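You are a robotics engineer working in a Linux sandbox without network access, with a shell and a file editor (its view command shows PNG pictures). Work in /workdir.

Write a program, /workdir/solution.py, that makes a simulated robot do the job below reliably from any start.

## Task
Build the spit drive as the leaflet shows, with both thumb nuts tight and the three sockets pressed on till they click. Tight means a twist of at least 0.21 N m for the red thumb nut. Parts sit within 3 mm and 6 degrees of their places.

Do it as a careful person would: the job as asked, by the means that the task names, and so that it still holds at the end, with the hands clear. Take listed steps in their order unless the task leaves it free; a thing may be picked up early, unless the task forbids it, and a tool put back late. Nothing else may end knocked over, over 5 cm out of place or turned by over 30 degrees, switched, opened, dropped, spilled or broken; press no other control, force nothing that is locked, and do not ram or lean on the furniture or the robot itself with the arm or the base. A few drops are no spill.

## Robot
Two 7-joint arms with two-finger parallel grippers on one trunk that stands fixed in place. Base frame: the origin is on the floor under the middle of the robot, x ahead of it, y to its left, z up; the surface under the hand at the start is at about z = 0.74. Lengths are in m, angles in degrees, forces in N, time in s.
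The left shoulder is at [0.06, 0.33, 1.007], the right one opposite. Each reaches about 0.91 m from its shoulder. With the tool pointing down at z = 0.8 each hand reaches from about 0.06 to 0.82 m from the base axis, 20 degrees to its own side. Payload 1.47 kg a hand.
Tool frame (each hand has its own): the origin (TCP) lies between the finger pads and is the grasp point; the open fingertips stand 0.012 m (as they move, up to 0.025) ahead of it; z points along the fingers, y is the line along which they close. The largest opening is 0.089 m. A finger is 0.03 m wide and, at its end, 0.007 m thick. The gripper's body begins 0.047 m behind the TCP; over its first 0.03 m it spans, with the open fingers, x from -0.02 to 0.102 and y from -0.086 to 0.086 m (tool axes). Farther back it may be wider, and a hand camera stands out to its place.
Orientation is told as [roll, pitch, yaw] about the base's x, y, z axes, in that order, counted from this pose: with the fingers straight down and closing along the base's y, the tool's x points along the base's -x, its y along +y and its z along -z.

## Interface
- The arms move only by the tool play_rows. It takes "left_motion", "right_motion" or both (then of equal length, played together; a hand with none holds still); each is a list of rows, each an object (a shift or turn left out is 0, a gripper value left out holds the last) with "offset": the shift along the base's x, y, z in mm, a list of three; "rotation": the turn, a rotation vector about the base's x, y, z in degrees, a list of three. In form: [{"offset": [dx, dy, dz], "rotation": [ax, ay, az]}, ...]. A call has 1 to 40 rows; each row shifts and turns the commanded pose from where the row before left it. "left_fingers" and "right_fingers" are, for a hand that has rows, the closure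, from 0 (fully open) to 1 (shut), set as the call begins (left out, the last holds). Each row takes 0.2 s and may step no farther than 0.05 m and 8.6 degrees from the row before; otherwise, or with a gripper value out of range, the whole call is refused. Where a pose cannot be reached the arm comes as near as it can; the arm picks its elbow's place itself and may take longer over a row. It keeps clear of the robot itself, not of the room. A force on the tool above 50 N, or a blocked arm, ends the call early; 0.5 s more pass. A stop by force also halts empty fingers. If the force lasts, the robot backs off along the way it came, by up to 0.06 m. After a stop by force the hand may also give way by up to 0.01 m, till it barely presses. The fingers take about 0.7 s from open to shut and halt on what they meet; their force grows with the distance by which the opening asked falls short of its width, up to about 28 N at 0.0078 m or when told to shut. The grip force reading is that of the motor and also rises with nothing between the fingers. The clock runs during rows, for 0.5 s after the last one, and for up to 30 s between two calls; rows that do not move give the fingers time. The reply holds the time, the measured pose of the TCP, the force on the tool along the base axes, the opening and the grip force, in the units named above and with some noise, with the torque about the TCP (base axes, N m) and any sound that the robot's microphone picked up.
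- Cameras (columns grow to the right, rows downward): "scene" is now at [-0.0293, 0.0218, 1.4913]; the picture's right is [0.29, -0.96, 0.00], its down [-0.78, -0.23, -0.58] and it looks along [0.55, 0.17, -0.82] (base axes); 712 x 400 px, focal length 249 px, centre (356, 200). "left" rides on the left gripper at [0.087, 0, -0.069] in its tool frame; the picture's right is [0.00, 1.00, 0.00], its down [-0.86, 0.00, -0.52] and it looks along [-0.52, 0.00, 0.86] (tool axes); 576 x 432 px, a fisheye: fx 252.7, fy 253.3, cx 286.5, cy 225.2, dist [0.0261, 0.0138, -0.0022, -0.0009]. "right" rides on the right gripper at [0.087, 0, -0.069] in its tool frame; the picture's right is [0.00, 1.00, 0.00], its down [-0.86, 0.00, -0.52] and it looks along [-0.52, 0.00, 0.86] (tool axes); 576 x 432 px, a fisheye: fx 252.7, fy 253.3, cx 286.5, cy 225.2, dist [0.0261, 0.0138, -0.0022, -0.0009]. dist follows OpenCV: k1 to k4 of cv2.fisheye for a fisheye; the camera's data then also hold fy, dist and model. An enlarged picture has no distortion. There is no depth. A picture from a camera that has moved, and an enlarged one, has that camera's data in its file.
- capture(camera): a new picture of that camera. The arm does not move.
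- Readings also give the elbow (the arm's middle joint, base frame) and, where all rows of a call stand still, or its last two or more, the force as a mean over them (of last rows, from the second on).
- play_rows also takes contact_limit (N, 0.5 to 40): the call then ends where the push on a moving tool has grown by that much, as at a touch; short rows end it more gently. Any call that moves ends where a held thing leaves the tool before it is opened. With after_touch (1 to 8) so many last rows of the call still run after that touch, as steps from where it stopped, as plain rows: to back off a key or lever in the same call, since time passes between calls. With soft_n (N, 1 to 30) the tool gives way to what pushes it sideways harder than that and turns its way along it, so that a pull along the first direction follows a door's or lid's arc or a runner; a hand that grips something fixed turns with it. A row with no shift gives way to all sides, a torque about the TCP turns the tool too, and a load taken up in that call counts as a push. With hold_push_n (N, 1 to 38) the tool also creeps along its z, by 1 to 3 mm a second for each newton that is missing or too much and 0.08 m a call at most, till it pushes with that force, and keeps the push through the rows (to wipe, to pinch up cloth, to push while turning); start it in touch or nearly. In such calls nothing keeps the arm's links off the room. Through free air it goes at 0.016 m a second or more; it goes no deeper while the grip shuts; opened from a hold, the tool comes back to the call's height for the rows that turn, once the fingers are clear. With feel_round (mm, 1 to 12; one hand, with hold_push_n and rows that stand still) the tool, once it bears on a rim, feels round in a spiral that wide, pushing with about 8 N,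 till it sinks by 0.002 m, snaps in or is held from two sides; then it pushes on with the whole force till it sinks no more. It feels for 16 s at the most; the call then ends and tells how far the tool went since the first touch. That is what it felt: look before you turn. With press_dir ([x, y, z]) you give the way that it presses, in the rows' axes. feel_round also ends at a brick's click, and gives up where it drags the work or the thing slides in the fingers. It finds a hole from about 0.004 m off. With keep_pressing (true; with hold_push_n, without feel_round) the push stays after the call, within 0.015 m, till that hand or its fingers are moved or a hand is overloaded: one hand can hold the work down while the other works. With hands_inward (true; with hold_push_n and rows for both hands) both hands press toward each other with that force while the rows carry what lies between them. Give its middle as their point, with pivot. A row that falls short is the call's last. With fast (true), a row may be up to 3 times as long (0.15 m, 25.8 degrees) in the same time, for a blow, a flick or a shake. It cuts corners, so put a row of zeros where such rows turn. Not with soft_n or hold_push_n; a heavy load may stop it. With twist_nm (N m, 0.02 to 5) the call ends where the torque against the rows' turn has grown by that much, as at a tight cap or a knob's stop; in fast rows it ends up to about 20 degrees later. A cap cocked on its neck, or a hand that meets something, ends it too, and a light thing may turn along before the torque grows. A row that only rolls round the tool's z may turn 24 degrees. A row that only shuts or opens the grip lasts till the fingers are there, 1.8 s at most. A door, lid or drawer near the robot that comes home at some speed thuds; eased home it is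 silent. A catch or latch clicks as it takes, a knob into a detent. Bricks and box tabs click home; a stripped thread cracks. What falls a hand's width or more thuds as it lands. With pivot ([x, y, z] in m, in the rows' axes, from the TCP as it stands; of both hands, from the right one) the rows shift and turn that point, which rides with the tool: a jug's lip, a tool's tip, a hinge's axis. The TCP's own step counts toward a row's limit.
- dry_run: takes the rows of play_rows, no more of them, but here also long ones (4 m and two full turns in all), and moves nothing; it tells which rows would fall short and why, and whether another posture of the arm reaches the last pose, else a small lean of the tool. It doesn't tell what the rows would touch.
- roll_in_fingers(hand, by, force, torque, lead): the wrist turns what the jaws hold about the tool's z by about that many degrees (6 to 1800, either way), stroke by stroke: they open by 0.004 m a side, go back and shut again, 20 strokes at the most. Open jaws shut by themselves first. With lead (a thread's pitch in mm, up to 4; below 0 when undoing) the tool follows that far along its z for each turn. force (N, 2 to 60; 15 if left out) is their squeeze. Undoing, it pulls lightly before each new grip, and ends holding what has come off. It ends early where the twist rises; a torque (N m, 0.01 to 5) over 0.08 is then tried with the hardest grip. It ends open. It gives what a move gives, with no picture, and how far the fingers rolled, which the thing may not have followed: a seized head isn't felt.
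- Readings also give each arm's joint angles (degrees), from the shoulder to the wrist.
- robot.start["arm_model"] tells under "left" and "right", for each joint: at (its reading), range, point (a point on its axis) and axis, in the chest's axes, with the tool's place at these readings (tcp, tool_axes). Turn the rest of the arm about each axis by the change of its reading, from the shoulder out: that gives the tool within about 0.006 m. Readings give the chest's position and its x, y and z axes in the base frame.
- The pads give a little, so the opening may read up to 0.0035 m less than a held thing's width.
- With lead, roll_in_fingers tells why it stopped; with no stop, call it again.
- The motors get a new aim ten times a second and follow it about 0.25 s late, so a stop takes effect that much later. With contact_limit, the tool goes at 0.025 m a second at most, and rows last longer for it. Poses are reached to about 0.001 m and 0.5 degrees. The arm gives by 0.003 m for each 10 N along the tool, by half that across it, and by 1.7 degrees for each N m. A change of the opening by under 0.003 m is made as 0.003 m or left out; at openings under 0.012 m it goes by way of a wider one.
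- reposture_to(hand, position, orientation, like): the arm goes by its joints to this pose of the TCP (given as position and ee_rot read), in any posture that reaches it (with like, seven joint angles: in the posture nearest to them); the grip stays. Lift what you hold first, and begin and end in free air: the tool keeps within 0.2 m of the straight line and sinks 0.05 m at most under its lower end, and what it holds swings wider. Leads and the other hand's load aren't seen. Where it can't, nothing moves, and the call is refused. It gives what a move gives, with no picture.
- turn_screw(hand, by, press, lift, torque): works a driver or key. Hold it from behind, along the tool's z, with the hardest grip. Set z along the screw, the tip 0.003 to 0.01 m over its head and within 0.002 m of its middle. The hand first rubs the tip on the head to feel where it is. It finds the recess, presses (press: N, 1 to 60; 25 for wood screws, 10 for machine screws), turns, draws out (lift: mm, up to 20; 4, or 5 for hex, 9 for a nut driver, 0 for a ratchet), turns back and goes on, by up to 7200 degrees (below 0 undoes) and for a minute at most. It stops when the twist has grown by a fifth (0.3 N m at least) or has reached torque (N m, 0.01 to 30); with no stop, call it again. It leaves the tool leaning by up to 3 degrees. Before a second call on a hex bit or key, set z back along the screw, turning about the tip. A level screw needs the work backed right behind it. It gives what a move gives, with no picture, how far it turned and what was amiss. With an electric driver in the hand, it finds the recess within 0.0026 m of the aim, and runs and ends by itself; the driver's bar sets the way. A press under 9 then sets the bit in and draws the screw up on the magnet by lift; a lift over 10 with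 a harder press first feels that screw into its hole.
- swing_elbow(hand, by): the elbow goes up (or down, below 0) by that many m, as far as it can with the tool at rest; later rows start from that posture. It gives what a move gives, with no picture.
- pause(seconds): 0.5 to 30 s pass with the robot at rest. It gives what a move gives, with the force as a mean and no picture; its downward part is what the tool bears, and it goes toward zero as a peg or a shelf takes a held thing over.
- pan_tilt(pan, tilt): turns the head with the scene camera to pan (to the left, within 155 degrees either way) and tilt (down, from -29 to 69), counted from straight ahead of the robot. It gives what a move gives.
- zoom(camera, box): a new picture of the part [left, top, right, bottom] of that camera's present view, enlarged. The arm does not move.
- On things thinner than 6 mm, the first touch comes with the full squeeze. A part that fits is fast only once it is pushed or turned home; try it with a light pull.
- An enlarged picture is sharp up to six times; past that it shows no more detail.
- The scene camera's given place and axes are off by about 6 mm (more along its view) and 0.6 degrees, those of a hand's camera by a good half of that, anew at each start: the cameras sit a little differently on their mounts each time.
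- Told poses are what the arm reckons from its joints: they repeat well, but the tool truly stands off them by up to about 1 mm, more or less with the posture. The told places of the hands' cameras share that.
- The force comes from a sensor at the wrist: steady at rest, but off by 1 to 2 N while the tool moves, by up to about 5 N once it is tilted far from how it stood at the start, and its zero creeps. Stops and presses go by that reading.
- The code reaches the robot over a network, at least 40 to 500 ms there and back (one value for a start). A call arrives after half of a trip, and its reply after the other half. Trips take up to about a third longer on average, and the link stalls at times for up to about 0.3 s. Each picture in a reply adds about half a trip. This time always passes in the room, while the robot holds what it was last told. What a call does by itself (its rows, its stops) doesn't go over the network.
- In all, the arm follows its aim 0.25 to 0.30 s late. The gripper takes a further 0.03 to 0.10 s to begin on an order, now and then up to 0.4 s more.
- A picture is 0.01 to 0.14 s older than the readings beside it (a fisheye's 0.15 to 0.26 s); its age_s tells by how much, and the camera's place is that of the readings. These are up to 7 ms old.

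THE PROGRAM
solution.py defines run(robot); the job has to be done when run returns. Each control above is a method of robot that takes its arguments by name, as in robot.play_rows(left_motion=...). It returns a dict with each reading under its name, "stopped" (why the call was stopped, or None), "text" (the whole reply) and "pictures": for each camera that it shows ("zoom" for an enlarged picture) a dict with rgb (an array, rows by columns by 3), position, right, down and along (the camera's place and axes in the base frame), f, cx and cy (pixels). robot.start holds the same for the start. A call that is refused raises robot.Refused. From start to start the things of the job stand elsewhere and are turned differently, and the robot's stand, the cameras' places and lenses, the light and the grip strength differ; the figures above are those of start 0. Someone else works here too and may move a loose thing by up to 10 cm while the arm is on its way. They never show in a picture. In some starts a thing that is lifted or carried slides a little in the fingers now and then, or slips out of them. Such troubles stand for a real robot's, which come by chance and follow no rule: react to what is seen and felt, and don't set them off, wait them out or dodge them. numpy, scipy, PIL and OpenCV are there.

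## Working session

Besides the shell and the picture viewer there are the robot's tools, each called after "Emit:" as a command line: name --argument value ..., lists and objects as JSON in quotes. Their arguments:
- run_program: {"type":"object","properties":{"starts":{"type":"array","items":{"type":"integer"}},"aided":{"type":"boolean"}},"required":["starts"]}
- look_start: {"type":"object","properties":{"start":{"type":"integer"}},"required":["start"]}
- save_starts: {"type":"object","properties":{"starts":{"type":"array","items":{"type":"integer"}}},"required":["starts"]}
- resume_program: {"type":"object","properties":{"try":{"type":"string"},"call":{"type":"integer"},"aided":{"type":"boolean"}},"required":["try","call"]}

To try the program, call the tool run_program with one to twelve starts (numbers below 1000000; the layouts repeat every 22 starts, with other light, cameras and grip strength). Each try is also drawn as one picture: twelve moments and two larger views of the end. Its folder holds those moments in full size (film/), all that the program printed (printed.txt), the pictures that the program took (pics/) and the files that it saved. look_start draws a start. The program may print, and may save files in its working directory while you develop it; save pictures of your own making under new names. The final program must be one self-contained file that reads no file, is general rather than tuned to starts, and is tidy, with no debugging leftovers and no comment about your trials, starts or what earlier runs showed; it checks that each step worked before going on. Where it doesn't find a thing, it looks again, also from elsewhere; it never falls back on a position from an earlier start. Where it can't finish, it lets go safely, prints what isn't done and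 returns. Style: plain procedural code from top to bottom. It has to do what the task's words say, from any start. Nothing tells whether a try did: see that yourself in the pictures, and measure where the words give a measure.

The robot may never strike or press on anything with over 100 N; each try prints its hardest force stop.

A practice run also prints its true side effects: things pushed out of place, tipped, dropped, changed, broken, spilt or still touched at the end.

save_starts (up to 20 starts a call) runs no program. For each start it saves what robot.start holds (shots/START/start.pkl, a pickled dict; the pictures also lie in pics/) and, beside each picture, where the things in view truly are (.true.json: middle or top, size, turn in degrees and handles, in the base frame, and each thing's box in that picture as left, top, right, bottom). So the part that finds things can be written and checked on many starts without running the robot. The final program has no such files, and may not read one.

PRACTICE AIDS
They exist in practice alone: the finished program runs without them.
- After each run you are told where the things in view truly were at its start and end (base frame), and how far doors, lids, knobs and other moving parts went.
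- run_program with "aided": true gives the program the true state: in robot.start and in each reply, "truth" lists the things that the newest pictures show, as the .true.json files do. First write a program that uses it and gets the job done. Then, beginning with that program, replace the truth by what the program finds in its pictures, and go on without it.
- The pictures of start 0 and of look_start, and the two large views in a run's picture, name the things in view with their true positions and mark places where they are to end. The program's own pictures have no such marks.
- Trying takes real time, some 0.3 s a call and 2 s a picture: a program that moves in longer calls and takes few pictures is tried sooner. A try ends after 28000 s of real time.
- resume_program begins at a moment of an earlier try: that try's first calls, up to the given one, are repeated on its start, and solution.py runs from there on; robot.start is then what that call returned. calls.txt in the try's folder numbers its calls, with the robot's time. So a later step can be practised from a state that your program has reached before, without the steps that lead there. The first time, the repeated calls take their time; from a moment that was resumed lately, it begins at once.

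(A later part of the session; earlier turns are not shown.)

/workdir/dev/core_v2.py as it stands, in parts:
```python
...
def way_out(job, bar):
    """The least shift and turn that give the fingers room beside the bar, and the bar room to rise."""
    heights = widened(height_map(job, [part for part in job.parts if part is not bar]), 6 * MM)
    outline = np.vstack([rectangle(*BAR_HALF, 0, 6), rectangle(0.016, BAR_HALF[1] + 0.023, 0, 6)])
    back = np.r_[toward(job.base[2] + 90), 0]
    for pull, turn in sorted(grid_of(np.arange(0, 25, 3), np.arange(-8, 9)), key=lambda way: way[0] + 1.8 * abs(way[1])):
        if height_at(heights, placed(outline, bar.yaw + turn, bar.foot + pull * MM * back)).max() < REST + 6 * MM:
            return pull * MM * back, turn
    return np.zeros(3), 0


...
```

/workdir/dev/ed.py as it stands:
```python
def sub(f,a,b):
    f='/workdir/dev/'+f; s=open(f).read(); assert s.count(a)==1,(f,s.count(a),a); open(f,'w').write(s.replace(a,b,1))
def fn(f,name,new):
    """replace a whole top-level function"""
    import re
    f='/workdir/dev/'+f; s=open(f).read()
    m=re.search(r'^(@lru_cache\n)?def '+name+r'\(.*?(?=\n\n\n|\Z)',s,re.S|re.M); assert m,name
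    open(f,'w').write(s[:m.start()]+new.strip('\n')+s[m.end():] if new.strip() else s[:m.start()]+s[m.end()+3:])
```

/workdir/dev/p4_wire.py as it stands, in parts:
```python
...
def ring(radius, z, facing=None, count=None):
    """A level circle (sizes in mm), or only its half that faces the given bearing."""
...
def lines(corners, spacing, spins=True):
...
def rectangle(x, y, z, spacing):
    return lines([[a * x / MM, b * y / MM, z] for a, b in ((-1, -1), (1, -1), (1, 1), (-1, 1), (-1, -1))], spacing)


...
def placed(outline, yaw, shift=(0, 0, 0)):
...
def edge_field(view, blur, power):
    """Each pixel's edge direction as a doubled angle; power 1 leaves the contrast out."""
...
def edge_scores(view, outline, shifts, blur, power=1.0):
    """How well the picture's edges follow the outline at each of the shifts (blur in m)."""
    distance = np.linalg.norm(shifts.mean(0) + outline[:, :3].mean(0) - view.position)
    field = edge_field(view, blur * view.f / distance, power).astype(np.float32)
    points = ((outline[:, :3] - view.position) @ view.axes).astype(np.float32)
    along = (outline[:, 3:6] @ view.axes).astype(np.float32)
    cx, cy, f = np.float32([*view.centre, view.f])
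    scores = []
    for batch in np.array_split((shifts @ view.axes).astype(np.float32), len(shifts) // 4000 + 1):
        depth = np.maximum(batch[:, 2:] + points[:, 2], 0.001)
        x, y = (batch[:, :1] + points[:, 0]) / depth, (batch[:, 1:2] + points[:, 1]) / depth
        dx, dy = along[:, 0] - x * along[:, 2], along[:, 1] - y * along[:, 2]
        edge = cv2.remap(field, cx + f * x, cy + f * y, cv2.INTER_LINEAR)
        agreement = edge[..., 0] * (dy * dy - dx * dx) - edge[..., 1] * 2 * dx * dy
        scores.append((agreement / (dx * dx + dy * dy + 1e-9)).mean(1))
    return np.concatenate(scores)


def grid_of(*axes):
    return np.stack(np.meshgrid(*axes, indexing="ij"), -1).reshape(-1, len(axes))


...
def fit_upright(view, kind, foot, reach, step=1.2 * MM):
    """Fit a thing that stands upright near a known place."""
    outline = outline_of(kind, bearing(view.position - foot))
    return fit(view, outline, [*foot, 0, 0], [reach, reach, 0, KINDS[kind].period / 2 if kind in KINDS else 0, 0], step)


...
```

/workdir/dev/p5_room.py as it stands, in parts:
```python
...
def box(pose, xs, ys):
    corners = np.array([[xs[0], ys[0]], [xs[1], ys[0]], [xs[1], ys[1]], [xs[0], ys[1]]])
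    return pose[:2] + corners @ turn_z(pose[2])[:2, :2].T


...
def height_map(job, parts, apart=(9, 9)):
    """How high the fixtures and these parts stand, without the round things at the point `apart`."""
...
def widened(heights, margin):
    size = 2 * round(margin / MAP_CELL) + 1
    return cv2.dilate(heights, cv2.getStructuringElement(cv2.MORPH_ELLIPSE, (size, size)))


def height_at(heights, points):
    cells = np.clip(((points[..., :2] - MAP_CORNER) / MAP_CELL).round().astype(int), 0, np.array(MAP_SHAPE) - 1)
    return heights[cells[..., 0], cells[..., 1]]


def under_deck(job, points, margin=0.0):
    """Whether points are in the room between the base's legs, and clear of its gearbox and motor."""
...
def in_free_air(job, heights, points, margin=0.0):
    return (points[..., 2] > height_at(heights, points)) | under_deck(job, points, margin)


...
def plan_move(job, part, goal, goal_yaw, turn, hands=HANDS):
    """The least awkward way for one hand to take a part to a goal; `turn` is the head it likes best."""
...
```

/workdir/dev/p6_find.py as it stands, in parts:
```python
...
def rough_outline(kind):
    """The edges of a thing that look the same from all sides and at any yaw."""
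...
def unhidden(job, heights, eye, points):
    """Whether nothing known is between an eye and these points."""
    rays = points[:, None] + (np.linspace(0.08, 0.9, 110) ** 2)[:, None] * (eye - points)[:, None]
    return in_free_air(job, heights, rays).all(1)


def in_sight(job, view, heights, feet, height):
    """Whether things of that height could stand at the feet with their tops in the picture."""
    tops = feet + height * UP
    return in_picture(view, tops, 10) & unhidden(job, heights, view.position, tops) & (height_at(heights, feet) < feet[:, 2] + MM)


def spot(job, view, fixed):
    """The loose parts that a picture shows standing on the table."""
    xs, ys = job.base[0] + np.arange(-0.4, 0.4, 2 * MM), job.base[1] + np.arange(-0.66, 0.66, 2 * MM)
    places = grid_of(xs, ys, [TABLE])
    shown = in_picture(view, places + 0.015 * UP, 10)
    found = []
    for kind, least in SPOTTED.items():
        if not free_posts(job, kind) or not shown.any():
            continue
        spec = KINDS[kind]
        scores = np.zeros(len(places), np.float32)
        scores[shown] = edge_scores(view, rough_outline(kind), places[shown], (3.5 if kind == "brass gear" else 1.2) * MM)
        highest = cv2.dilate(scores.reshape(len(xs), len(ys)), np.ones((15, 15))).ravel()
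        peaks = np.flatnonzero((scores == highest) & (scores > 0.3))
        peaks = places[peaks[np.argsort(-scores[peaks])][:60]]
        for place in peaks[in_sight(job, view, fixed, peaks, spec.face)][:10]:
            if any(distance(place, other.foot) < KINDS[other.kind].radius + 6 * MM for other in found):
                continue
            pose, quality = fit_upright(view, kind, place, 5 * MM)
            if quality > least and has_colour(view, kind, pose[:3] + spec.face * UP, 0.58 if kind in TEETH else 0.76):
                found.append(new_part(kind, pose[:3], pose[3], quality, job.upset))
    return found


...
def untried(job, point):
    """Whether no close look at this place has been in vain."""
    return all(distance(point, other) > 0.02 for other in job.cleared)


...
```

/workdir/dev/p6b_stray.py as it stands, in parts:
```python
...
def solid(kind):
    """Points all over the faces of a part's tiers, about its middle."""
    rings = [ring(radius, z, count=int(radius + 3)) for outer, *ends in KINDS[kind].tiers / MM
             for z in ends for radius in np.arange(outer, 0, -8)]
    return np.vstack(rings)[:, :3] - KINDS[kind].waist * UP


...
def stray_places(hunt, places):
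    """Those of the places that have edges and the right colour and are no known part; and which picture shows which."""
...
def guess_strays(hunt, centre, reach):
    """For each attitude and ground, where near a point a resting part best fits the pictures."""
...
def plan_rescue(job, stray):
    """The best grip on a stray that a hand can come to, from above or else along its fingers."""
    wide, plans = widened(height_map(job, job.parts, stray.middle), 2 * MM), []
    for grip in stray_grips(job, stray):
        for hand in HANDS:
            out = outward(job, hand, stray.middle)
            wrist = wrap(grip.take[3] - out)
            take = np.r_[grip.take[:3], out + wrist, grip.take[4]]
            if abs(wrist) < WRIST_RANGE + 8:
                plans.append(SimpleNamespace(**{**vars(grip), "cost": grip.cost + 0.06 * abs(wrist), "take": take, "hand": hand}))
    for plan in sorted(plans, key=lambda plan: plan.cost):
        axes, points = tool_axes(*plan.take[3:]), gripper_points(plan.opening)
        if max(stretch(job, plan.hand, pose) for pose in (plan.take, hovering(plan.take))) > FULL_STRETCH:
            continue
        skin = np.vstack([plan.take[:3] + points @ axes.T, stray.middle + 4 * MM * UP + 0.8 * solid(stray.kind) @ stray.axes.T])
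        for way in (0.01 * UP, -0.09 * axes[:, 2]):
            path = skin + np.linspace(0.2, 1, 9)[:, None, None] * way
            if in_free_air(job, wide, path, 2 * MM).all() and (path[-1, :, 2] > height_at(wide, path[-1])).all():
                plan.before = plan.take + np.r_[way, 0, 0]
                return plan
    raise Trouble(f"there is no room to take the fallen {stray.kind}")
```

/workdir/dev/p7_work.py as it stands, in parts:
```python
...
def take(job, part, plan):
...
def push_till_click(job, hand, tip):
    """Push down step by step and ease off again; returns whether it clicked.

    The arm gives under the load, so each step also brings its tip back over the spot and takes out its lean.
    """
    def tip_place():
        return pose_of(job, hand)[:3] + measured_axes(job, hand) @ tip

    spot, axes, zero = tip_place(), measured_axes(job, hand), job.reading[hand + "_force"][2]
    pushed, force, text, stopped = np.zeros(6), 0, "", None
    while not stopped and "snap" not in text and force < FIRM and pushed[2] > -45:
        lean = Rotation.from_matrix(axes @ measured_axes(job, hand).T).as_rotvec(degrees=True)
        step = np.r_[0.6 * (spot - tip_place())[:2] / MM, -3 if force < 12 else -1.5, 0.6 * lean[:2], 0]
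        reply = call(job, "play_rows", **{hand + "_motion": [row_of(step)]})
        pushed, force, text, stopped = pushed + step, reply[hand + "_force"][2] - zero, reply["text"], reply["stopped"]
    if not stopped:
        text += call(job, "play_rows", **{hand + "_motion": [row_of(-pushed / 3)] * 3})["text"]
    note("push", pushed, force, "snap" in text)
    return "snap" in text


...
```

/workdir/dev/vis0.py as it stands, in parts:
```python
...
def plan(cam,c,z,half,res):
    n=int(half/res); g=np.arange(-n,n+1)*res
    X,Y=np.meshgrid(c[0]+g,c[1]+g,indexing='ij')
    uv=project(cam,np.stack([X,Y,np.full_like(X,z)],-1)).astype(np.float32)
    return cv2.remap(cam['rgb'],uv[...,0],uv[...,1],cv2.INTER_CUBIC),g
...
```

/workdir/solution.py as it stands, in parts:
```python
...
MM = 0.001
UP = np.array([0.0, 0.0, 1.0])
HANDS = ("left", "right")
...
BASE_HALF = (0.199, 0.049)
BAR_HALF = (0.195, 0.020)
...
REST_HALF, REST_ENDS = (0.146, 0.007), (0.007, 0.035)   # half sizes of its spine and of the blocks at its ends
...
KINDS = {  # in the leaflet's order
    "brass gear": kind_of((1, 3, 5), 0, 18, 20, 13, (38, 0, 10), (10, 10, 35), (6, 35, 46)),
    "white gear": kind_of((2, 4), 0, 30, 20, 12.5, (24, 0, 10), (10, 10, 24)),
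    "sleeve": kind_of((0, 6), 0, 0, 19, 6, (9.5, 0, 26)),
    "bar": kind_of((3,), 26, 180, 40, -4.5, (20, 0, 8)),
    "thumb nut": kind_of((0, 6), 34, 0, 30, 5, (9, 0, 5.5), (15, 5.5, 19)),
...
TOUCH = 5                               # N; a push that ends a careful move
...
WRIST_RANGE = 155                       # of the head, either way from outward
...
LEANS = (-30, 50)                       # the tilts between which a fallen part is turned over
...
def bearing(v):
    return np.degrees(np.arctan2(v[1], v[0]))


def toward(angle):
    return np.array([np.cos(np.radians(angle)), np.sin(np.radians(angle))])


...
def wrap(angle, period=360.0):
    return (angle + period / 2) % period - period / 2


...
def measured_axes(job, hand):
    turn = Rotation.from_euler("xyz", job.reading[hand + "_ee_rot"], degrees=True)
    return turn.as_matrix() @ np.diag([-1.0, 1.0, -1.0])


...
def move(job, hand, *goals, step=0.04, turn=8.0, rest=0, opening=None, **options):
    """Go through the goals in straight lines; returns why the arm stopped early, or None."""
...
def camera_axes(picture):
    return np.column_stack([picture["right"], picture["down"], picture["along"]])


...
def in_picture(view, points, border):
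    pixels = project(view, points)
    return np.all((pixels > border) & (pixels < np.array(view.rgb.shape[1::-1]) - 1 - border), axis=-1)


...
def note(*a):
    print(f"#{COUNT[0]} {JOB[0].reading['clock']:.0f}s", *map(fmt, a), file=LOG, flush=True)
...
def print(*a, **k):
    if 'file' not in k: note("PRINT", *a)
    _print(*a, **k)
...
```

```bash
cd /workdir/dev; sed -n 341,700p p7_work.py
```

```text
    hand, part = plan.hand, new_part(stray.kind, plan.foot, plan.take[3], doubtful=True)
    job.lost[part.kind], job.upset = stray.middle, True
    close_on(job, hand, plan.take, plan.before, part.kind, plan.opening)
    caught = opening_of(job, hand) > 0.012
    if caught:
        hold(job, hand, part, opening_of(job, hand), part.foot, part.yaw, plan.turn)
    move(job, hand, plan.before, step=0.012)
    if not caught:
        raise Trouble(f"the fingers did not get the fallen {part.kind}")
    handy = job.shoulder[hand][:2] + (0.5, 0)
    places = [place for room in (0.09, 0.05, 0.025)
              for place in sorted(free_places(job, part, room), key=lambda place: distance(place, handy))[:16:4]]
    aside = 0 if plan.skew > 0.7 else np.copysign(90, SIDE[hand] * plan.turn)   # its top points away from the base
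    set_down(job, hand, places, outward(job, hand, handy) + aside)
    forget(job, part)
    park(job)
    job.lost[part.kind] = part.foot
    return part.foot + KINDS[part.kind].waist * UP


def stand_up(job, stray):
    """Turn a stray over till it stands where a hand can take it, and list it as a loose part."""
    for _ in range(5):
        if not stray:
            return
        kind, axis = stray.kind, stray.axes[:, 2]
        part = new_part(kind, stray.middle - KINDS[kind].waist * axis, bearing(stray.axes[:, 0]))
        if part.foot[2] < TABLE + 0.004:
            part.foot[2] = TABLE
        if axis[2] > 0.98 and not under_deck(job, part.foot + MM * UP + ring(KINDS[kind].radius / MM, 0)[:, :3]).any() and plan_move(job, part, part.foot, part.yaw, 0).cost < 60:
            job.parts.append(part)
            return
        print(f"Standing a stray {kind} where a hand can take it.")
        point = rescue(job, stray)
        stray = examine(job, kind, point) or search_round(job, kind, point)


def search_picture(job, view, kind):
    """Look for a missing part in a picture; after a fall it may lie any way up."""
    notice(job, view)
    if job.upset and missing(job, kind):
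        stand_up(job, find_stray(job, kind, [view], job.base, (0.35, 0.65), 1))


def find_knocked(job):
    """A falling part may have pushed the leaflet, the bar or its rest: see where they are now."""
    with suppress(Trouble):
        job.leaflet = find_fixture(job, "leaflet", job.leaflet, TABLE, 0.7, 2)
    with suppress(Trouble):
        if free_posts(job, "bar"):
            job.rest = find_bar(job)
        job.rest = find_fixture(job, "rest", job.rest, REST, 0.65, 1)
    note("knocked", job.leaflet * [1000, 1000, 1], job.rest * [1000, 1000, 1])


def look_for(job, kind):
    """Look for missing parts of a kind: on the free posts, round where one was lost, then from ever other places."""
    lost = job.lost.pop(kind, None)
    for post in free_posts(job, kind):
        seat = seat_of(job, kind, post)
        near = lost is None or distance(lost, seat) < 0.07
        if near and missing(job, kind) and all(distance(part.foot, seat) > 0.01 for part in loose(job, kind)):
            part = new_part(kind, seat, yaw_for(job, kind, post))
            hand = hand_over(job, seat, 0.06)
            job.parts.append(part)
            check_post(job, hand, part, post)
    if kind == "bar":
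        if missing(job, kind):
            find_knocked(job)
        return
    if lost is not None and missing(job, kind):
        find_knocked(job)
        stand_up(job, search_round(job, kind, lost))
    for ahead, aside, turn in SEARCH_PLACES:
        if missing(job, kind):
            point = job.base[:2] + (ahead, aside)
            search_picture(job, view_from_above(job, point, nearer_hand(job, point), turn), kind)
    for aside in (0, 0.35, -0.35):
        if missing(job, kind):
            point = np.r_[job.base[:2] + (0, aside), TABLE]
            search_picture(job, overview(job, nearer_hand(job, point), point, 0.28), kind)
    if missing(job, kind):
        job.upset, job.searches = True, job.searches + 1


def next_part(job, kind):
    """A loose part of a kind and the post for it: one that is stuck on a post, or else the leftmost of each."""
    if not loose(job, kind):
        raise Trouble(f"no loose {kind} is to be seen")
    for part in loose(job, kind):
        for post in free_posts(job, kind):
            if distance(part.foot, post_top(job, post)) < 0.01:
                return part, post
    return (max(loose(job, kind), key=lambda part: part.foot[1]),
            max(free_posts(job, kind), key=lambda post: post_top(job, post)[1]))


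def along_bar(job, hand, bar):
    out = outward(job, hand, bar.foot)
    return out + wrap(bar.yaw - out, 180)


def bar_room(foot, yaw):
    """The outline of the bar and of the fingers beside it."""
    return placed(np.vstack([rectangle(*BAR_HALF, 0, 6), rectangle(0.016, BAR_HALF[1] + 0.023, 0, 6)]), yaw, foot)[:, :3]


def way_out(job, bar):
    """The least shift and turn that give the fingers room beside the bar, and the bar room to rise."""
    heights = widened(height_map(job, [part for part in job.parts if part is not bar]), 6 * MM)
    back = np.r_[toward(job.base[2] + 90), 0]
    for pull, turn in sorted(grid_of(np.arange(0, 25, 3), np.arange(-8, 9)), key=lambda way: way[0] + 1.8 * abs(way[1])):
        if height_at(heights, bar_room(bar.foot + pull * MM * back, bar.yaw + turn)).max() < REST + 6 * MM:
            return pull * MM * back, turn
    return np.zeros(3), 0


def draw_out(job, hand, bar):
    """Where the bar's rest is too near the base's deck, reach in at a slant and draw the bar back along it."""
    shift, turn = way_out(job, bar)
    note("way out", shift / MM, turn)
    if not shift.any() and not turn:
        return
    head, opening = along_bar(job, hand, bar), KINDS["bar"].width + PLAY
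    roll = SLANT * np.sign((job.base[:2] - bar.foot[:2]) @ toward(head + 90))
    _, across, pointing = tool_axes(head, 0, roll).T
    across *= np.sign(across[2])
    middle = bar.foot + KINDS["bar"].height / 2 * UP
    gap = (bar.foot[:2] - job.base[:2]) @ toward(job.base[2] + 90) - BASE_HALF[1] - BAR_HALF[1]
    room = gap + (DECK - middle[2] - 3 * MM) * across[2] - FINGER - 2.5 * MM
    play = np.clip(room / 2, 1.5 * MM, PLAY / 2)
    grip = np.r_[middle + (play - PLAY / 2) * across + (7 * MM - tip_depth(opening)) * pointing, head, 0, roll]
    withdraw = np.r_[-0.06 * pointing, 0, 0, 0]
    note("slant", room / MM, play / MM, grip)
    stopped = move(job, hand, grip + withdraw, opening=opening, contact_limit=TOUCH)
    stopped = stopped or move(job, hand, grip + withdraw / 5, contact_limit=TOUCH) or move(job, hand, grip, contact_limit=TOUCH)
    if not stopped:
        set_fingers(job, hand, 0)
        grip += np.r_[shift, turn, 0, 0]
        move(job, hand, grip + np.r_[-shift + 2 * MM * UP, -turn, 0, 0], grip + np.r_[2 * MM * UP, 0, 0, 0], grip,
             turn=1.0, contact_limit=3 * TOUCH)
        set_fingers(job, hand, opening)
        bar.foot, bar.yaw = bar.foot + shift, bar.yaw + turn
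    move(job, hand, grip + withdraw, step=0.015)
    move(job, hand, hovering(grip[:5]))
    if stopped:
        raise Trouble("something is in the fingers' way to the bar")


def drag_out(job, hand, bar):
    """Where the bar has fallen too near the base's deck, press on its near edge and drag it back."""
    back = np.r_[toward(job.base[2] + 90), 0]
    wanted = BASE_HALF[1] + 0.004 - ((bar_room(bar.foot, bar.yaw) - post_top(job, 3)) @ back).min()
    note("drag", wanted / MM)
    if not 0 < wanted < 0.06:
        return
    top = bar.foot + 0.012 * back + KINDS["bar"].height * UP
    pose = np.r_[top + tip_depth(0) * UP, along_bar(job, hand, bar), 0]
    travel(job, hand, hovering(pose), opening=0)
    if lower(job, hand, raised(pose, -0.006)) > 0.01:
        raise Trouble("something is in the fingers' way to the bar")
    rows = [row_of(np.r_[(wanted + 0.014) / MM * back, 0, 0, 0] / 10)] * 10
    call(job, "play_rows", **{hand + "_motion": [{}] * 4 + rows}, hold_push_n=10, press_dir=[0, 0, -1])
    rise(job, hand)
    bar.foot = bar.foot + (wanted + 0.008) * back


def free_bar(job, bar):
    """Look at the bar, and see to it that the fingers get round it."""
    hand = nearer_hand(job, bar.foot)
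    travel(job, hand, np.r_[bar.foot[:2], HOVER, along_bar(job, hand, bar), 0], opening=0.06, rest=2)
    measure(job, hand, bar)
    (draw_out if bar.foot[2] > REST - 3 * MM else drag_out)(job, hand, bar)


def put_on(job, hand, post, head):
    """Set the held part on its post, let go and see that it is home."""
    part = job.held.part
    kind, seat = part.kind, seat_of(job, part.kind, post)
    top = {"bar": POST_TOPS[0], "socket": DECK + KINDS["brass gear"].height}.get(kind, POST_TOPS[post])
    for _ in range(3):
        measure_grip(job, hand)
        goal = pose_for(job, seat, yaw_for(job, kind, post), head)
        if goal is None:
            raise Trouble(f"the {kind} has turned too far in the fingers")
        if slide_on(job, hand, kind, goal, top - seat[2]):
            break
        travel(job, hand, hovering(goal), rest=2)
    else:
        part.doubtful = job.upset and kind != "bar"
        raise Trouble(f"the {kind} does not go down over its post")
    let_go(job, hand)
    check_post(job, hand, part, post)
    if part.post is None:
        job.lost[kind] = seat
        raise Trouble(f"the {kind} does not sit right on its post")


def move_part(job, kind, turn):
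    """Take a loose part to its post, or nearer to it where no hand does well at both places."""
    part, post = next_part(job, kind)
    if part.doubtful:
        forget(job, part)
        stand_up(job, examine(job, kind, part.foot + KINDS[kind].waist * UP))
        if missing(job, kind):
            raise Trouble(f"no {kind} is where one seemed to be")
        return
    if kind == "bar" and part.foot[2] < DECK:
        free_bar(job, part)
    seat, yaw = seat_of(job, kind, post), yaw_for(job, kind, post)
    plan = plan_move(job, part, seat, yaw, turn)
    if plan.cost > 50 and kind != "bar":
        relay = plan_relay(job, part, seat, yaw, turn)
        plan = relay if relay.cost + 25 < plan.cost else plan
    if plan.cost == np.inf:
        part.doubtful = kind != "bar"
        raise Trouble(f"no hand can take the {kind} to its place")
    hand = plan.hand
    travel(job, hand, hovering(plan.take), opening=0.06, rest=2)
    measure(job, hand, part)
    plan = plan_move(job, part, plan.goal, plan.yaw, turn, [hand])
    if plan.cost == np.inf:
        raise Trouble(f"there is no room to take the {kind}")
    note("plan", kind, post, hand, plan.take, plan.put, plan.cost, "" if plan.goal is seat else "RELAY")
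    take(job, part, plan)
    travel(job, hand, hovering(plan.put), rest=2)
    if plan.goal is seat:
        put_on(job, hand, post, plan.put[3])
    else:
        measure_grip(job, hand)
        set_down(job, hand, [plan.goal])


def get_clear(job):
    """After trouble: put down what the hand holds, or else open it and bring it up."""
    hand = job.busy
    if job.held:
        with suppress(Trouble):
            check_grip(job, hand)
    if job.held:
        put_aside(job, hand)
    elif hand:
        if job.reading[hand + "_finger_force"] > 8 and opening_of(job, hand) > 0.005:
            set_fingers(job, hand, opening_of(job, hand) + PLAY)
        rise(job, hand)


def undone(job):
    """The kinds that are not all in place and fast, in the leaflet's order."""
    return [kind for kind, spec in KINDS.items()
            if sum(part.kind == kind and part.post is not None and part.fast for part in job.parts) < len(spec.posts)]


def work_on(job, kind, failures):
    """Do the next thing that a kind of part needs; after failures the hand comes from other sides."""
    placed_parts = [part for part in job.parts if part.kind == kind and part.post is not None and not part.fast]
    if placed_parts:
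        (tighten if kind == "thumb nut" else press_home)(job, placed_parts[0])
        return
    if missing(job, kind):
        look_for(job, kind)
    if kind == "white gear" and failures > 1 and loose(job, kind):
        check_teeth(job, next_part(job, kind)[1])
    if undone(job)[:1] == [kind] and free_posts(job, kind):
        move_part(job, kind, (0, 50, -50, 100, -100)[failures % 5])


def assemble(job):
    """Work through the steps in their order, trying again after trouble."""
    failures, troubled = dict.fromkeys(KINDS, 0), False
    while undone(job):
        kind = undone(job)[0]
        try:
            get_clear(job)
            if troubled:
                park(job)
            troubled = False
            work_on(job, kind, failures[kind])
        except (Trouble, job.robot.Refused) as trouble:
            failures[kind], troubled = failures[kind] + 1, True
            if failures[kind] > 15 or job.searches > 4:
                raise
            print(f"{trouble}; trying again")


def wind_up(job):
    """Leave the hands empty and clear of the work."""
    try:
        get_clear(job)
        park(job)
    except (Trouble, job.robot.Refused):
        if job.held:
            lower(job, job.busy, raised(pose_of(job, job.busy), -0.16))
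            let_go(job, job.busy)


def new_job(robot):
    job = SimpleNamespace(robot=robot, reading=dict(robot.start), lens=dict(robot.start["pictures"]), mount={}, shoulder={},
                          camera_error={camera: np.zeros(6) for camera in HANDS},
                          bases={}, parts=[], ground=[], lost={}, cleared=[], searches=0, held=None, busy=None, upset=False)
    for hand in HANDS:
        axes, lens = measured_axes(job, hand), job.lens[hand]
        job.mount[hand] = (axes.T @ (lens["position"] - job.reading[hand + "_position"]), axes.T @ camera_axes(lens))
        job.shoulder[hand] = np.add(job.reading["chest position"], robot.start["arm_model"][hand]["point"][1])
    return job


def survey(job):
    """Find the fixtures, learn how the hands' cameras sit, and find the loose parts."""
    for hand in HANDS:
        take_parked_posture(job, hand)
    job.leaflet = find_fixture(job, "leaflet", (0.8, 0.05), TABLE, 0.7)
    job.base = find_fixture(job, "deck", job.leaflet[:2] - (0.22, 0), DECK, 0.52)
    job.rest = find_bar(job)
    for hand in ("right", "left"):
        calibrate(job, hand)
        for ahead, aside in ((0.08, 0.12), (0.06, 0.42), (-0.16, 0.3)):
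            notice(job, view_from_above(job, job.base[:2] + (ahead, SIDE[hand] * aside), hand))


def run(robot):
    job = new_job(robot)
    try:
        survey(job)
        assemble(job)
    except (Trouble, robot.Refused) as trouble:
        print(f"Giving up: {trouble}.")
    wind_up(job)
    print("Not done: " + ", ".join(undone(job)) if undone(job) else "The spit drive is built.")
```

```bash
cd /workdir/dev
cat > final.sh <<'EOF'
#!/bin/bash
cd /workdir/dev
cat p1_head.py p2_move.py p3_cam.py p4_wire.py p5_room.py p6_find.py p6b_stray.py p7_work.py | grep -v '^\s*note(' > ../solution.py
python3 -m py_compile ../solution.py && rm -rf ../__pycache__
EOF
chmod +x final.sh; cat ed.py; grep -n '.\{121,\}' p[1-7]*.py | grep -v ':\s*note(' | cut -c1-220; python3 -m pyflakes --version; python3 -m pycodestyle --version; which ruff flake8 pylint
```

```text
def sub(f,a,b):
    f='/workdir/dev/'+f; s=open(f).read(); assert s.count(a)==1,(f,s.count(a),a); open(f,'w').write(s.replace(a,b,1))
def fn(f,name,new):
    """replace a whole top-level function"""
    import re
    f='/workdir/dev/'+f; s=open(f).read()
    m=re.search(r'^(@lru_cache\n)?def '+name+r'\(.*?(?=\n\n\n|\Z)',s,re.S|re.M); assert m,name
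    open(f,'w').write(s[:m.start()]+new.strip('\n')+s[m.end():] if new.strip() else s[:m.start()]+s[m.end()+3:])
p4_wire.py:90:        pieces += [lines([[-135, side * REST_HALF[1] / MM, -8], [135, side * REST_HALF[1] / MM, -8]], 10) for side in (-1, 1)]
p5_room.py:97:        routes.append([start] + [np.r_[pose[0] - back, pose[1], max(pose[2], z), pose[3:]] for pose in (start, goal)] + [goal])
p5_room.py:196:            cost = (tight + 0.06 * abs(wrist - turn) + 0.3 * np.maximum(abs(wrist) - 120, 0) + 200 * np.maximum(reach - 0.6, 0)
p5_room.py:228:    known = np.vstack([job.ground, box(job.base, *[(-half, half) for half in BASE_HALF]), job.leaflet[:2], job.rest[:2]])
p5_room.py:246:        first.cost += plan_move(later, SimpleNamespace(kind=part.kind, foot=place, yaw=part.yaw), goal, goal_yaw, turn).cost
p6_find.py:49:    return in_picture(view, tops, 10) & unhidden(job, heights, view.position, tops) & (height_at(heights, feet) < feet[:, 2] + MM)
p6_find.py:63:        scores[shown] = edge_scores(view, rough_outline(kind), places[shown], (3.5 if kind == "brass gear" else 1.2) * MM)
p6_find.py:96:    fixed = widened(height_map(job, [part for part in job.parts if part.post is not None or part.kind == "bar"]), 4 * MM)
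p6_find.py:200:                pose, quality = fit_upright(view, "stud" if post in KINDS["sleeve"].posts else "pin", top, reach, 0.7 * MM)
p6b_stray.py:105:        places, shown = stray_places(hunt, places[height_at(where, spots) & in_free_air(hunt.job, hunt.heights, places)])
p6b_stray.py:114:                guesses.append(SimpleNamespace(middle=middles[scores.argmax()], axes=axes, ground=ground, quality=scores.max()))
p6b_stray.py:124:        leans = Rotation.from_rotvec(grid_of((0, -1, 1), (0, -1, 1), [0]) * 1.5 * step / (spec.radius + 0.006)).as_matrix()
p6b_stray.py:142:    guesses = [guess for tile in tiles for guess in guess_strays(hunt, tile, 0.025)[:1] if untried(hunt.job, guess.middle)]
p6b_stray.py:214:            lean = wrap(np.degrees(np.arctan2(axis[:2] @ toward(head), axis[2])), 180.1 if stray.kind == "sleeve" else 360)
p6b_stray.py:219:                cost = (abs(tilt + lean - last) + 40 * skew if skew < 0.27 else 130 + 60 * (skew < 0.96)) + 40 * (tilt > LEANS[1])
p6b_stray.py:235:                plans.append(SimpleNamespace(**{**vars(grip), "cost": grip.cost + 0.06 * abs(wrist), "take": take, "hand": hand}))
p6b_stray.py:240:        skin = np.vstack([plan.take[:3] + points @ axes.T, stray.middle + 4 * MM * UP + 0.8 * solid(stray.kind) @ stray.axes.T])
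p7_work.py:370:        if axis[2] > 0.98 and not under_deck(job, part.foot + MM * UP + ring(KINDS[kind].radius / MM, 0)[:, :3]).any() and plan_move(job, part, part.foot, part.yaw, 0).cost < 60:
p7_work.py:445:    return placed(np.vstack([rectangle(*BAR_HALF, 0, 6), rectangle(0.016, BAR_HALF[1] + 0.023, 0, 6)]), yaw, foot)[:, :3]
p7_work.py:452:    for pull, turn in sorted(grid_of(np.arange(0, 25, 3), np.arange(-8, 9)), key=lambda way: way[0] + 1.8 * abs(way[1])):
p7_work.py:476:    stopped = stopped or move(job, hand, grip + withdraw / 5, contact_limit=TOUCH) or move(job, hand, grip, contact_limit=TOUCH)
p7_work.py:638:    job = SimpleNamespace(robot=robot, reading=dict(robot.start), lens=dict(robot.start["pictures"]), mount={}, shoulder={},
p7_work.py:640:                          bases={}, parts=[], ground=[], lost={}, cleared=[], searches=0, held=None, busy=None, upset=False)
python3.13: No module named pyflakes
python3.13: No module named pycodestyle
which: no ruff in (/usr/local/sbin:/usr/local/bin:/usr/sbin:/usr/bin:/sbin:/bin)
which: no flake8 in (/usr/local/sbin:/usr/local/bin:/usr/sbin:/usr/bin:/sbin:/bin)
which: no pylint in (/usr/local/sbin:/usr/local/bin:/usr/sbin:/usr/bin:/sbin:/bin)
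```

```bash
cd /workdir/dev; mkdir -p bak8; cp p[1-7]*.py bak8/; cat > tidy1.py <<'EOF'
from ed import *
sub('p4_wire.py','''        pieces += [lines([[-135, side * REST_HALF[1] / MM, -8], [135, side * REST_HALF[1] / MM, -8]], 10) for side in (-1, 1)]
''','''        pieces += [lines([[-135, y, -8], [135, y, -8]], 10) for y in (-REST_HALF[1] / MM, REST_HALF[1] / MM)]
''')
sub('p5_room.py','''        routes.append([start] + [np.r_[pose[0] - back, pose[1], max(pose[2], z), pose[3:]] for pose in (start, goal)] + [goal])
''','''        drawn_back = [np.r_[pose[0] - back, pose[1], max(pose[2], z), pose[3:]] for pose in (start, goal)]
        routes.append([start, *drawn_back, goal])
''')
sub('p5_room.py','''            cost = (tight + 0.06 * abs(wrist - turn) + 0.3 * np.maximum(abs(wrist) - 120, 0) + 200 * np.maximum(reach - 0.6, 0)
                    + 0.5 * abs(tilt) + 6 * (shift != 0) + 45 * (higher != 0))
''','''            cost = (tight + 0.06 * abs(wrist - turn) + 0.3 * np.maximum(abs(wrist) - 120, 0)
                    + 200 * np.maximum(reach - 0.6, 0) + 0.5 * abs(tilt) + 6 * (shift != 0) + 45 * (higher != 0))
''')
sub('p5_room.py','''    known = np.vstack([job.ground, box(job.base, *[(-half, half) for half in BASE_HALF]), job.leaflet[:2], job.rest[:2]])
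''','''    deck = box(job.base, *[(-half, half) for half in BASE_HALF])
    known = np.vstack([*job.ground, deck, job.leaflet[:2], job.rest[:2]])
''')
sub('p5_room.py','''        first.cost += plan_move(later, SimpleNamespace(kind=part.kind, foot=place, yaw=part.yaw), goal, goal_yaw, turn).cost
''','''        relayed = SimpleNamespace(kind=part.kind, foot=place, yaw=part.yaw)
        first.cost += plan_move(later, relayed, goal, goal_yaw, turn).cost
''')
sub('p6_find.py','''    tops = feet + height * UP
    return in_picture(view, tops, 10) & unhidden(job, heights, view.position, tops) & (height_at(heights, feet) < feet[:, 2] + MM)
''','''    tops, vacant = feet + height * UP, height_at(heights, feet) < feet[:, 2] + MM
    return vacant & in_picture(view, tops, 10) & unhidden(job, heights, view.position, tops)
''')
sub('p6_find.py','''        spec = KINDS[kind]
        scores = np.zeros(len(places), np.float32)
        scores[shown] = edge_scores(view, rough_outline(kind), places[shown], (3.5 if kind == "brass gear" else 1.2) * MM)
''','''        spec, blur = KINDS[kind], (3.5 if kind == "brass gear" else 1.2) * MM
        scores = np.zeros(len(places), np.float32)
        scores[shown] = edge_scores(view, rough_outline(kind), places[shown], blur)
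''')
sub('p6_find.py','''    fixed = widened(height_map(job, [part for part in job.parts if part.post is not None or part.kind == "bar"]), 4 * MM)
''','''    settled = [part for part in job.parts if part.post is not None or part.kind == "bar"]
    fixed = widened(height_map(job, settled), 4 * MM)
''')
sub('p6_find.py','''                pose, quality = fit_upright(view, "stud" if post in KINDS["sleeve"].posts else "pin", top, reach, 0.7 * MM)
''','''                kind = "stud" if post in KINDS["sleeve"].posts else "pin"
                pose, quality = fit_upright(view, kind, top, reach, 0.7 * MM)
''')
sub('p6b_stray.py','''        places, shown = stray_places(hunt, places[height_at(where, spots) & in_free_air(hunt.job, hunt.heights, places)])
''','''        places = places[height_at(where, spots) & in_free_air(hunt.job, hunt.heights, places)]
        places, shown = stray_places(hunt, places)
''')
sub('p6b_stray.py','''                guesses.append(SimpleNamespace(middle=middles[scores.argmax()], axes=axes, ground=ground, quality=scores.max()))
''','''                best = scores.argmax()
                guesses.append(SimpleNamespace(middle=middles[best], axes=axes, ground=ground, quality=scores[best]))
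''')
sub('p6b_stray.py','''        leans = Rotation.from_rotvec(grid_of((0, -1, 1), (0, -1, 1), [0]) * 1.5 * step / (spec.radius + 0.006)).as_matrix()
''','''        lean = 1.5 * step / (spec.radius + 0.006)
        leans = Rotation.from_rotvec(lean * grid_of((0, -1, 1), (0, -1, 1), [0])).as_matrix()
''')
sub('p6b_stray.py','''    guesses = [guess for tile in tiles for guess in guess_strays(hunt, tile, 0.025)[:1] if untried(hunt.job, guess.middle)]
''','''    guesses = [guess for tile in tiles for guess in guess_strays(hunt, tile, 0.025)[:1]
               if untried(hunt.job, guess.middle)]
''')
sub('p6b_stray.py','''            lean = wrap(np.degrees(np.arctan2(axis[:2] @ toward(head), axis[2])), 180.1 if stray.kind == "sleeve" else 360)
''','''            lean = wrap(bearing([axis[2], axis[:2] @ toward(head)]), 180.1 if stray.kind == "sleeve" else 360)
''')
sub('p6b_stray.py','''                cost = (abs(tilt + lean - last) + 40 * skew if skew < 0.27 else 130 + 60 * (skew < 0.96)) + 40 * (tilt > LEANS[1])
                cost += 0.15 * (abs(tilt) + abs(last)) + (
                    3 * ((body @ up).min() - lowest) + 1.5 * abs(asides[index]) - 2 * depths[index] - play) / MM
''','''                cost = abs(tilt + lean - last) + 40 * skew if skew < 0.27 else 130 + 60 * (skew < 0.96)
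                cost += 40 * (tilt > LEANS[1]) + 0.15 * (abs(tilt) + abs(last))
                cost += (3 * ((body @ up).min() - lowest) + 1.5 * abs(asides[index]) - 2 * depths[index] - play) / MM
''')
sub('p6b_stray.py','''            take = np.r_[grip.take[:3], out + wrist, grip.take[4]]
            if abs(wrist) < WRIST_RANGE + 8:
                plans.append(SimpleNamespace(**{**vars(grip), "cost": grip.cost + 0.06 * abs(wrist), "take": take, "hand": hand}))
''','''            take, cost = np.r_[grip.take[:3], out + wrist, grip.take[4]], grip.cost + 0.06 * abs(wrist)
            if abs(wrist) < WRIST_RANGE + 8:
                plans.append(SimpleNamespace(**{**vars(grip), "cost": cost, "take": take, "hand": hand}))
''')
sub('p6b_stray.py','''        skin = np.vstack([plan.take[:3] + points @ axes.T, stray.middle + 4 * MM * UP + 0.8 * solid(stray.kind) @ stray.axes.T])
''','''        core = stray.middle + 4 * MM * UP + 0.8 * solid(stray.kind) @ stray.axes.T
        skin = np.vstack([plan.take[:3] + points @ axes.T, core])
''')
sub('p7_work.py','''        if axis[2] > 0.98 and not under_deck(job, part.foot + MM * UP + ring(KINDS[kind].radius / MM, 0)[:, :3]).any() and plan_move(job, part, part.foot, part.yaw, 0).cost < 60:
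''','''        covered = under_deck(job, part.foot + MM * UP + ring(KINDS[kind].radius / MM, 0)[:, :3]).any()
        if axis[2] > 0.98 and not covered and plan_move(job, part, part.foot, part.yaw, 0).cost < 60:
''')
sub('p7_work.py','''    return placed(np.vstack([rectangle(*BAR_HALF, 0, 6), rectangle(0.016, BAR_HALF[1] + 0.023, 0, 6)]), yaw, foot)[:, :3]
''','''    outline = np.vstack([rectangle(*BAR_HALF, 0, 6), rectangle(0.016, BAR_HALF[1] + 0.023, 0, 6)])
    return placed(outline, yaw, foot)[:, :3]
''')
sub('p7_work.py','''    back = np.r_[toward(job.base[2] + 90), 0]
    for pull, turn in sorted(grid_of(np.arange(0, 25, 3), np.arange(-8, 9)), key=lambda way: way[0] + 1.8 * abs(way[1])):
''','''    back, ways = np.r_[toward(job.base[2] + 90), 0], grid_of(np.arange(0, 25, 3), np.arange(-8, 9))
    for pull, turn in sorted(ways, key=lambda way: way[0] + 1.8 * abs(way[1])):
''')
sub('p7_work.py','''    stopped = move(job, hand, grip + withdraw, opening=opening, contact_limit=TOUCH)
    stopped = stopped or move(job, hand, grip + withdraw / 5, contact_limit=TOUCH) or move(job, hand, grip, contact_limit=TOUCH)
''','''    stopped = (move(job, hand, grip + withdraw, opening=opening, contact_limit=TOUCH)
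               or move(job, hand, grip + withdraw / 5, contact_limit=TOUCH)
               or move(job, hand, grip, contact_limit=TOUCH))
''')
fn('p7_work.py','new_job','''
def new_job(robot):
    """All that is known of the robot and the work; the survey adds the leaflet, the base and the bar's rest."""
    job = SimpleNamespace(
        robot=robot, reading=dict(robot.start), lens=dict(robot.start["pictures"]), mount={}, shoulder={},
        camera_error={hand: np.zeros(6) for hand in HANDS},
        bases={},       # where the base is by each arm's own reckoning
        busy=None,      # the hand that is over the table
        held=None,      # the part in that hand, and how it sits there
        parts=[],       # the other parts that have been found
        ground=[],      # places where the table is known to be
        lost={},        # for each kind, where a part of it went missing
        cleared=[],     # places where a close look found no part
        searches=0,     # how often the whole table was searched in vain
        upset=False)    # whether a part may have fallen
    for hand in HANDS:
        axes, lens = measured_axes(job, hand), job.lens[hand]
        job.mount[hand] = (axes.T @ (lens["position"] - job.reading[hand + "_position"]), axes.T @ camera_axes(lens))
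        job.shoulder[hand] = np.add(job.reading["chest position"], robot.start["arm_model"][hand]["point"][1])
    return job
''')
EOF
python3 tidy1.py && ./final.sh && grep -n '.\{121,\}' ../solution.py | cut -c1-150; wc ../solution.py
cat > lint.py <<'EOF'
import ast, sys, builtins, symtable
src=open('/workdir/solution.py').read(); tree=ast.parse(src)
top={}
for n in tree.body:
    if isinstance(n,(ast.FunctionDef,ast.ClassDef)): 
        if n.name in top: print('dup',n.name)
        top[n.name]=n
    elif isinstance(n,ast.Assign):
        for t in n.targets:
            for m in ast.walk(t):
                if isinstance(m,ast.Name): top[m.id]=n
    elif isinstance(n,(ast.Import,ast.ImportFrom)):
        for a in n.names: top[a.asname or a.name]=n
loads=[m.id for m in ast.walk(tree) if isinstance(m,ast.Name) and isinstance(m.ctx,ast.Load)]
print('unused top:',[k for k in top if k not in loads])
def walk(t):
    for s in t.get_symbols():
        if t.get_type()!='module' and s.is_global() and s.is_referenced() and s.get_name() not in top and not hasattr(builtins,s.get_name()): print('undefined',t.get_name(),s.get_name())
    for c in t.get_children(): walk(c)
walk(symtable.symtable(src,'s','exec'))
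for f in tree.body:
    if isinstance(f,ast.FunctionDef):
        st={m.id for m in ast.walk(f) if isinstance(m,ast.Name) and isinstance(m.ctx,ast.Store)}|{a.arg for a in f.args.args}
        ld={m.id for m in ast.walk(f) if isinstance(m,ast.Name) and isinstance(m.ctx,ast.Load)}
        if st-ld-{'_'}: print('unused local',f.name,st-ld-{'_'})
        sh=(st&set(top))
        if sh: print('shadows',f.name,sh)
EOF
python3 lint.py
```

```text
 1868 12146 91828 ../solution.py
unused top: ['run']
shadows edge_scores {'distance'}
shadows plan_rescue {'take'}
shadows push_till_click {'spot'}
```

```bash
cd /workdir/dev; cat > tidy2.py <<'EOF'
from ed import *
sub('p4_wire.py','''    distance = np.linalg.norm(shifts.mean(0) + outline[:, :3].mean(0) - view.position)
    field = edge_field(view, blur * view.f / distance, power).astype(np.float32)
''','''    away = np.linalg.norm(shifts.mean(0) + outline[:, :3].mean(0) - view.position)
    field = edge_field(view, blur * view.f / away, power).astype(np.float32)
''')
sub('p6b_stray.py','''            take, cost = np.r_[grip.take[:3], out + wrist, grip.take[4]], grip.cost + 0.06 * abs(wrist)''','''            pose, cost = np.r_[grip.take[:3], out + wrist, grip.take[4]], grip.cost + 0.06 * abs(wrist)''')
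sub('p6b_stray.py','''"take": take, "hand": hand''','''"take": pose, "hand": hand''')
sub('p7_work.py','''    spot, axes, zero = tip_place()''','''    aim, axes, zero = tip_place()''')
sub('p7_work.py','''0.6 * (spot - tip_place())''','''0.6 * (aim - tip_place())''')
EOF
python3 tidy2.py; for f in p1_head p2_move p3_cam p4_wire p5_room p6_find p6b_stray; do python3 - <<EOF
s=open('$f.py').read().strip('\n')+'\n\n\n'; open('$f.py','w').write(s)
EOF
done; python3 - <<'EOF'
s=open('/workdir/dev/p7_work.py').read().strip('\n')+'\n'; open('/workdir/dev/p7_work.py','w').write(s)
EOF
./final.sh; python3 lint.py; grep -n -B3 '^# -----' ../solution.py | cut -c1-100 | head -60; grep -n -i 'scene\|head cam\|truth\|debug\|pickle\|open(' ../solution.py
```

```text
unused top: ['run']
89-    """A step did not work."""
90-
91-
92:# ---------------------------------------------------------------- geometry
--
153-    return np.r_[job.base[:2] + POSTS[index] * toward(job.base[2]), POST_TOPS[index]]
154-
155-
156:# ---------------------------------------------------------------- moving
--
233-    return pose + np.r_[height * UP, 0, 0]
234-
235-
236:# ---------------------------------------------------------------- pictures
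--
270-    return corrected(reply["pictures"]["zoom"], job.camera_error[hand])
271-
272-
273:# ---------------------------------------------------------------- outlines
--
378-    return outline
379-
380-
381:# ---------------------------------------------------------------- matching outlines
--
460-    return frame @ pose[:3], pose[3] + yaw, pose[4], quality
461-
462-
463:# ---------------------------------------------------------------- room for the gripper
--
628-        job.busy = None
629-
630-
631:# ---------------------------------------------------------------- choosing grips
--
713-    return best
714-
715-
716:# ---------------------------------------------------------------- finding things
--
950-    raise Trouble(f"the {hand} camera does not make out the base's pins")
951-
952-
953:# ---------------------------------------------------------------- parts that have fallen
--
1199-    raise Trouble(f"there is no room to take the fallen {stray.kind}")
1200-
1201-
1202:# ---------------------------------------------------------------- taking and putting
--
1413-    return hand
1414-
1415-
1416:# ---------------------------------------------------------------- the leaflet's steps
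```

```bash
cd /workdir; ls shots | tr '\n' ' '; cp solution.py dev/final_v1.py
```

```text
0 1 10 100001 11 12 123456 13 14 15 16 17 18 19 2 200002 234567 26 27 28 29 3 30 300003 31 32 34 345678 35 37 38 39 4 40 400004 44 45 456789 46 47 48 49 5 50 5000 500005 51 52 53 54 55 56 567891 57 58 59 6 60 600006 61 62 63 66 67 678912 68 69 7 70 700007 71 72 7777 789123 8 800008 891234 9 900010 912346 
```

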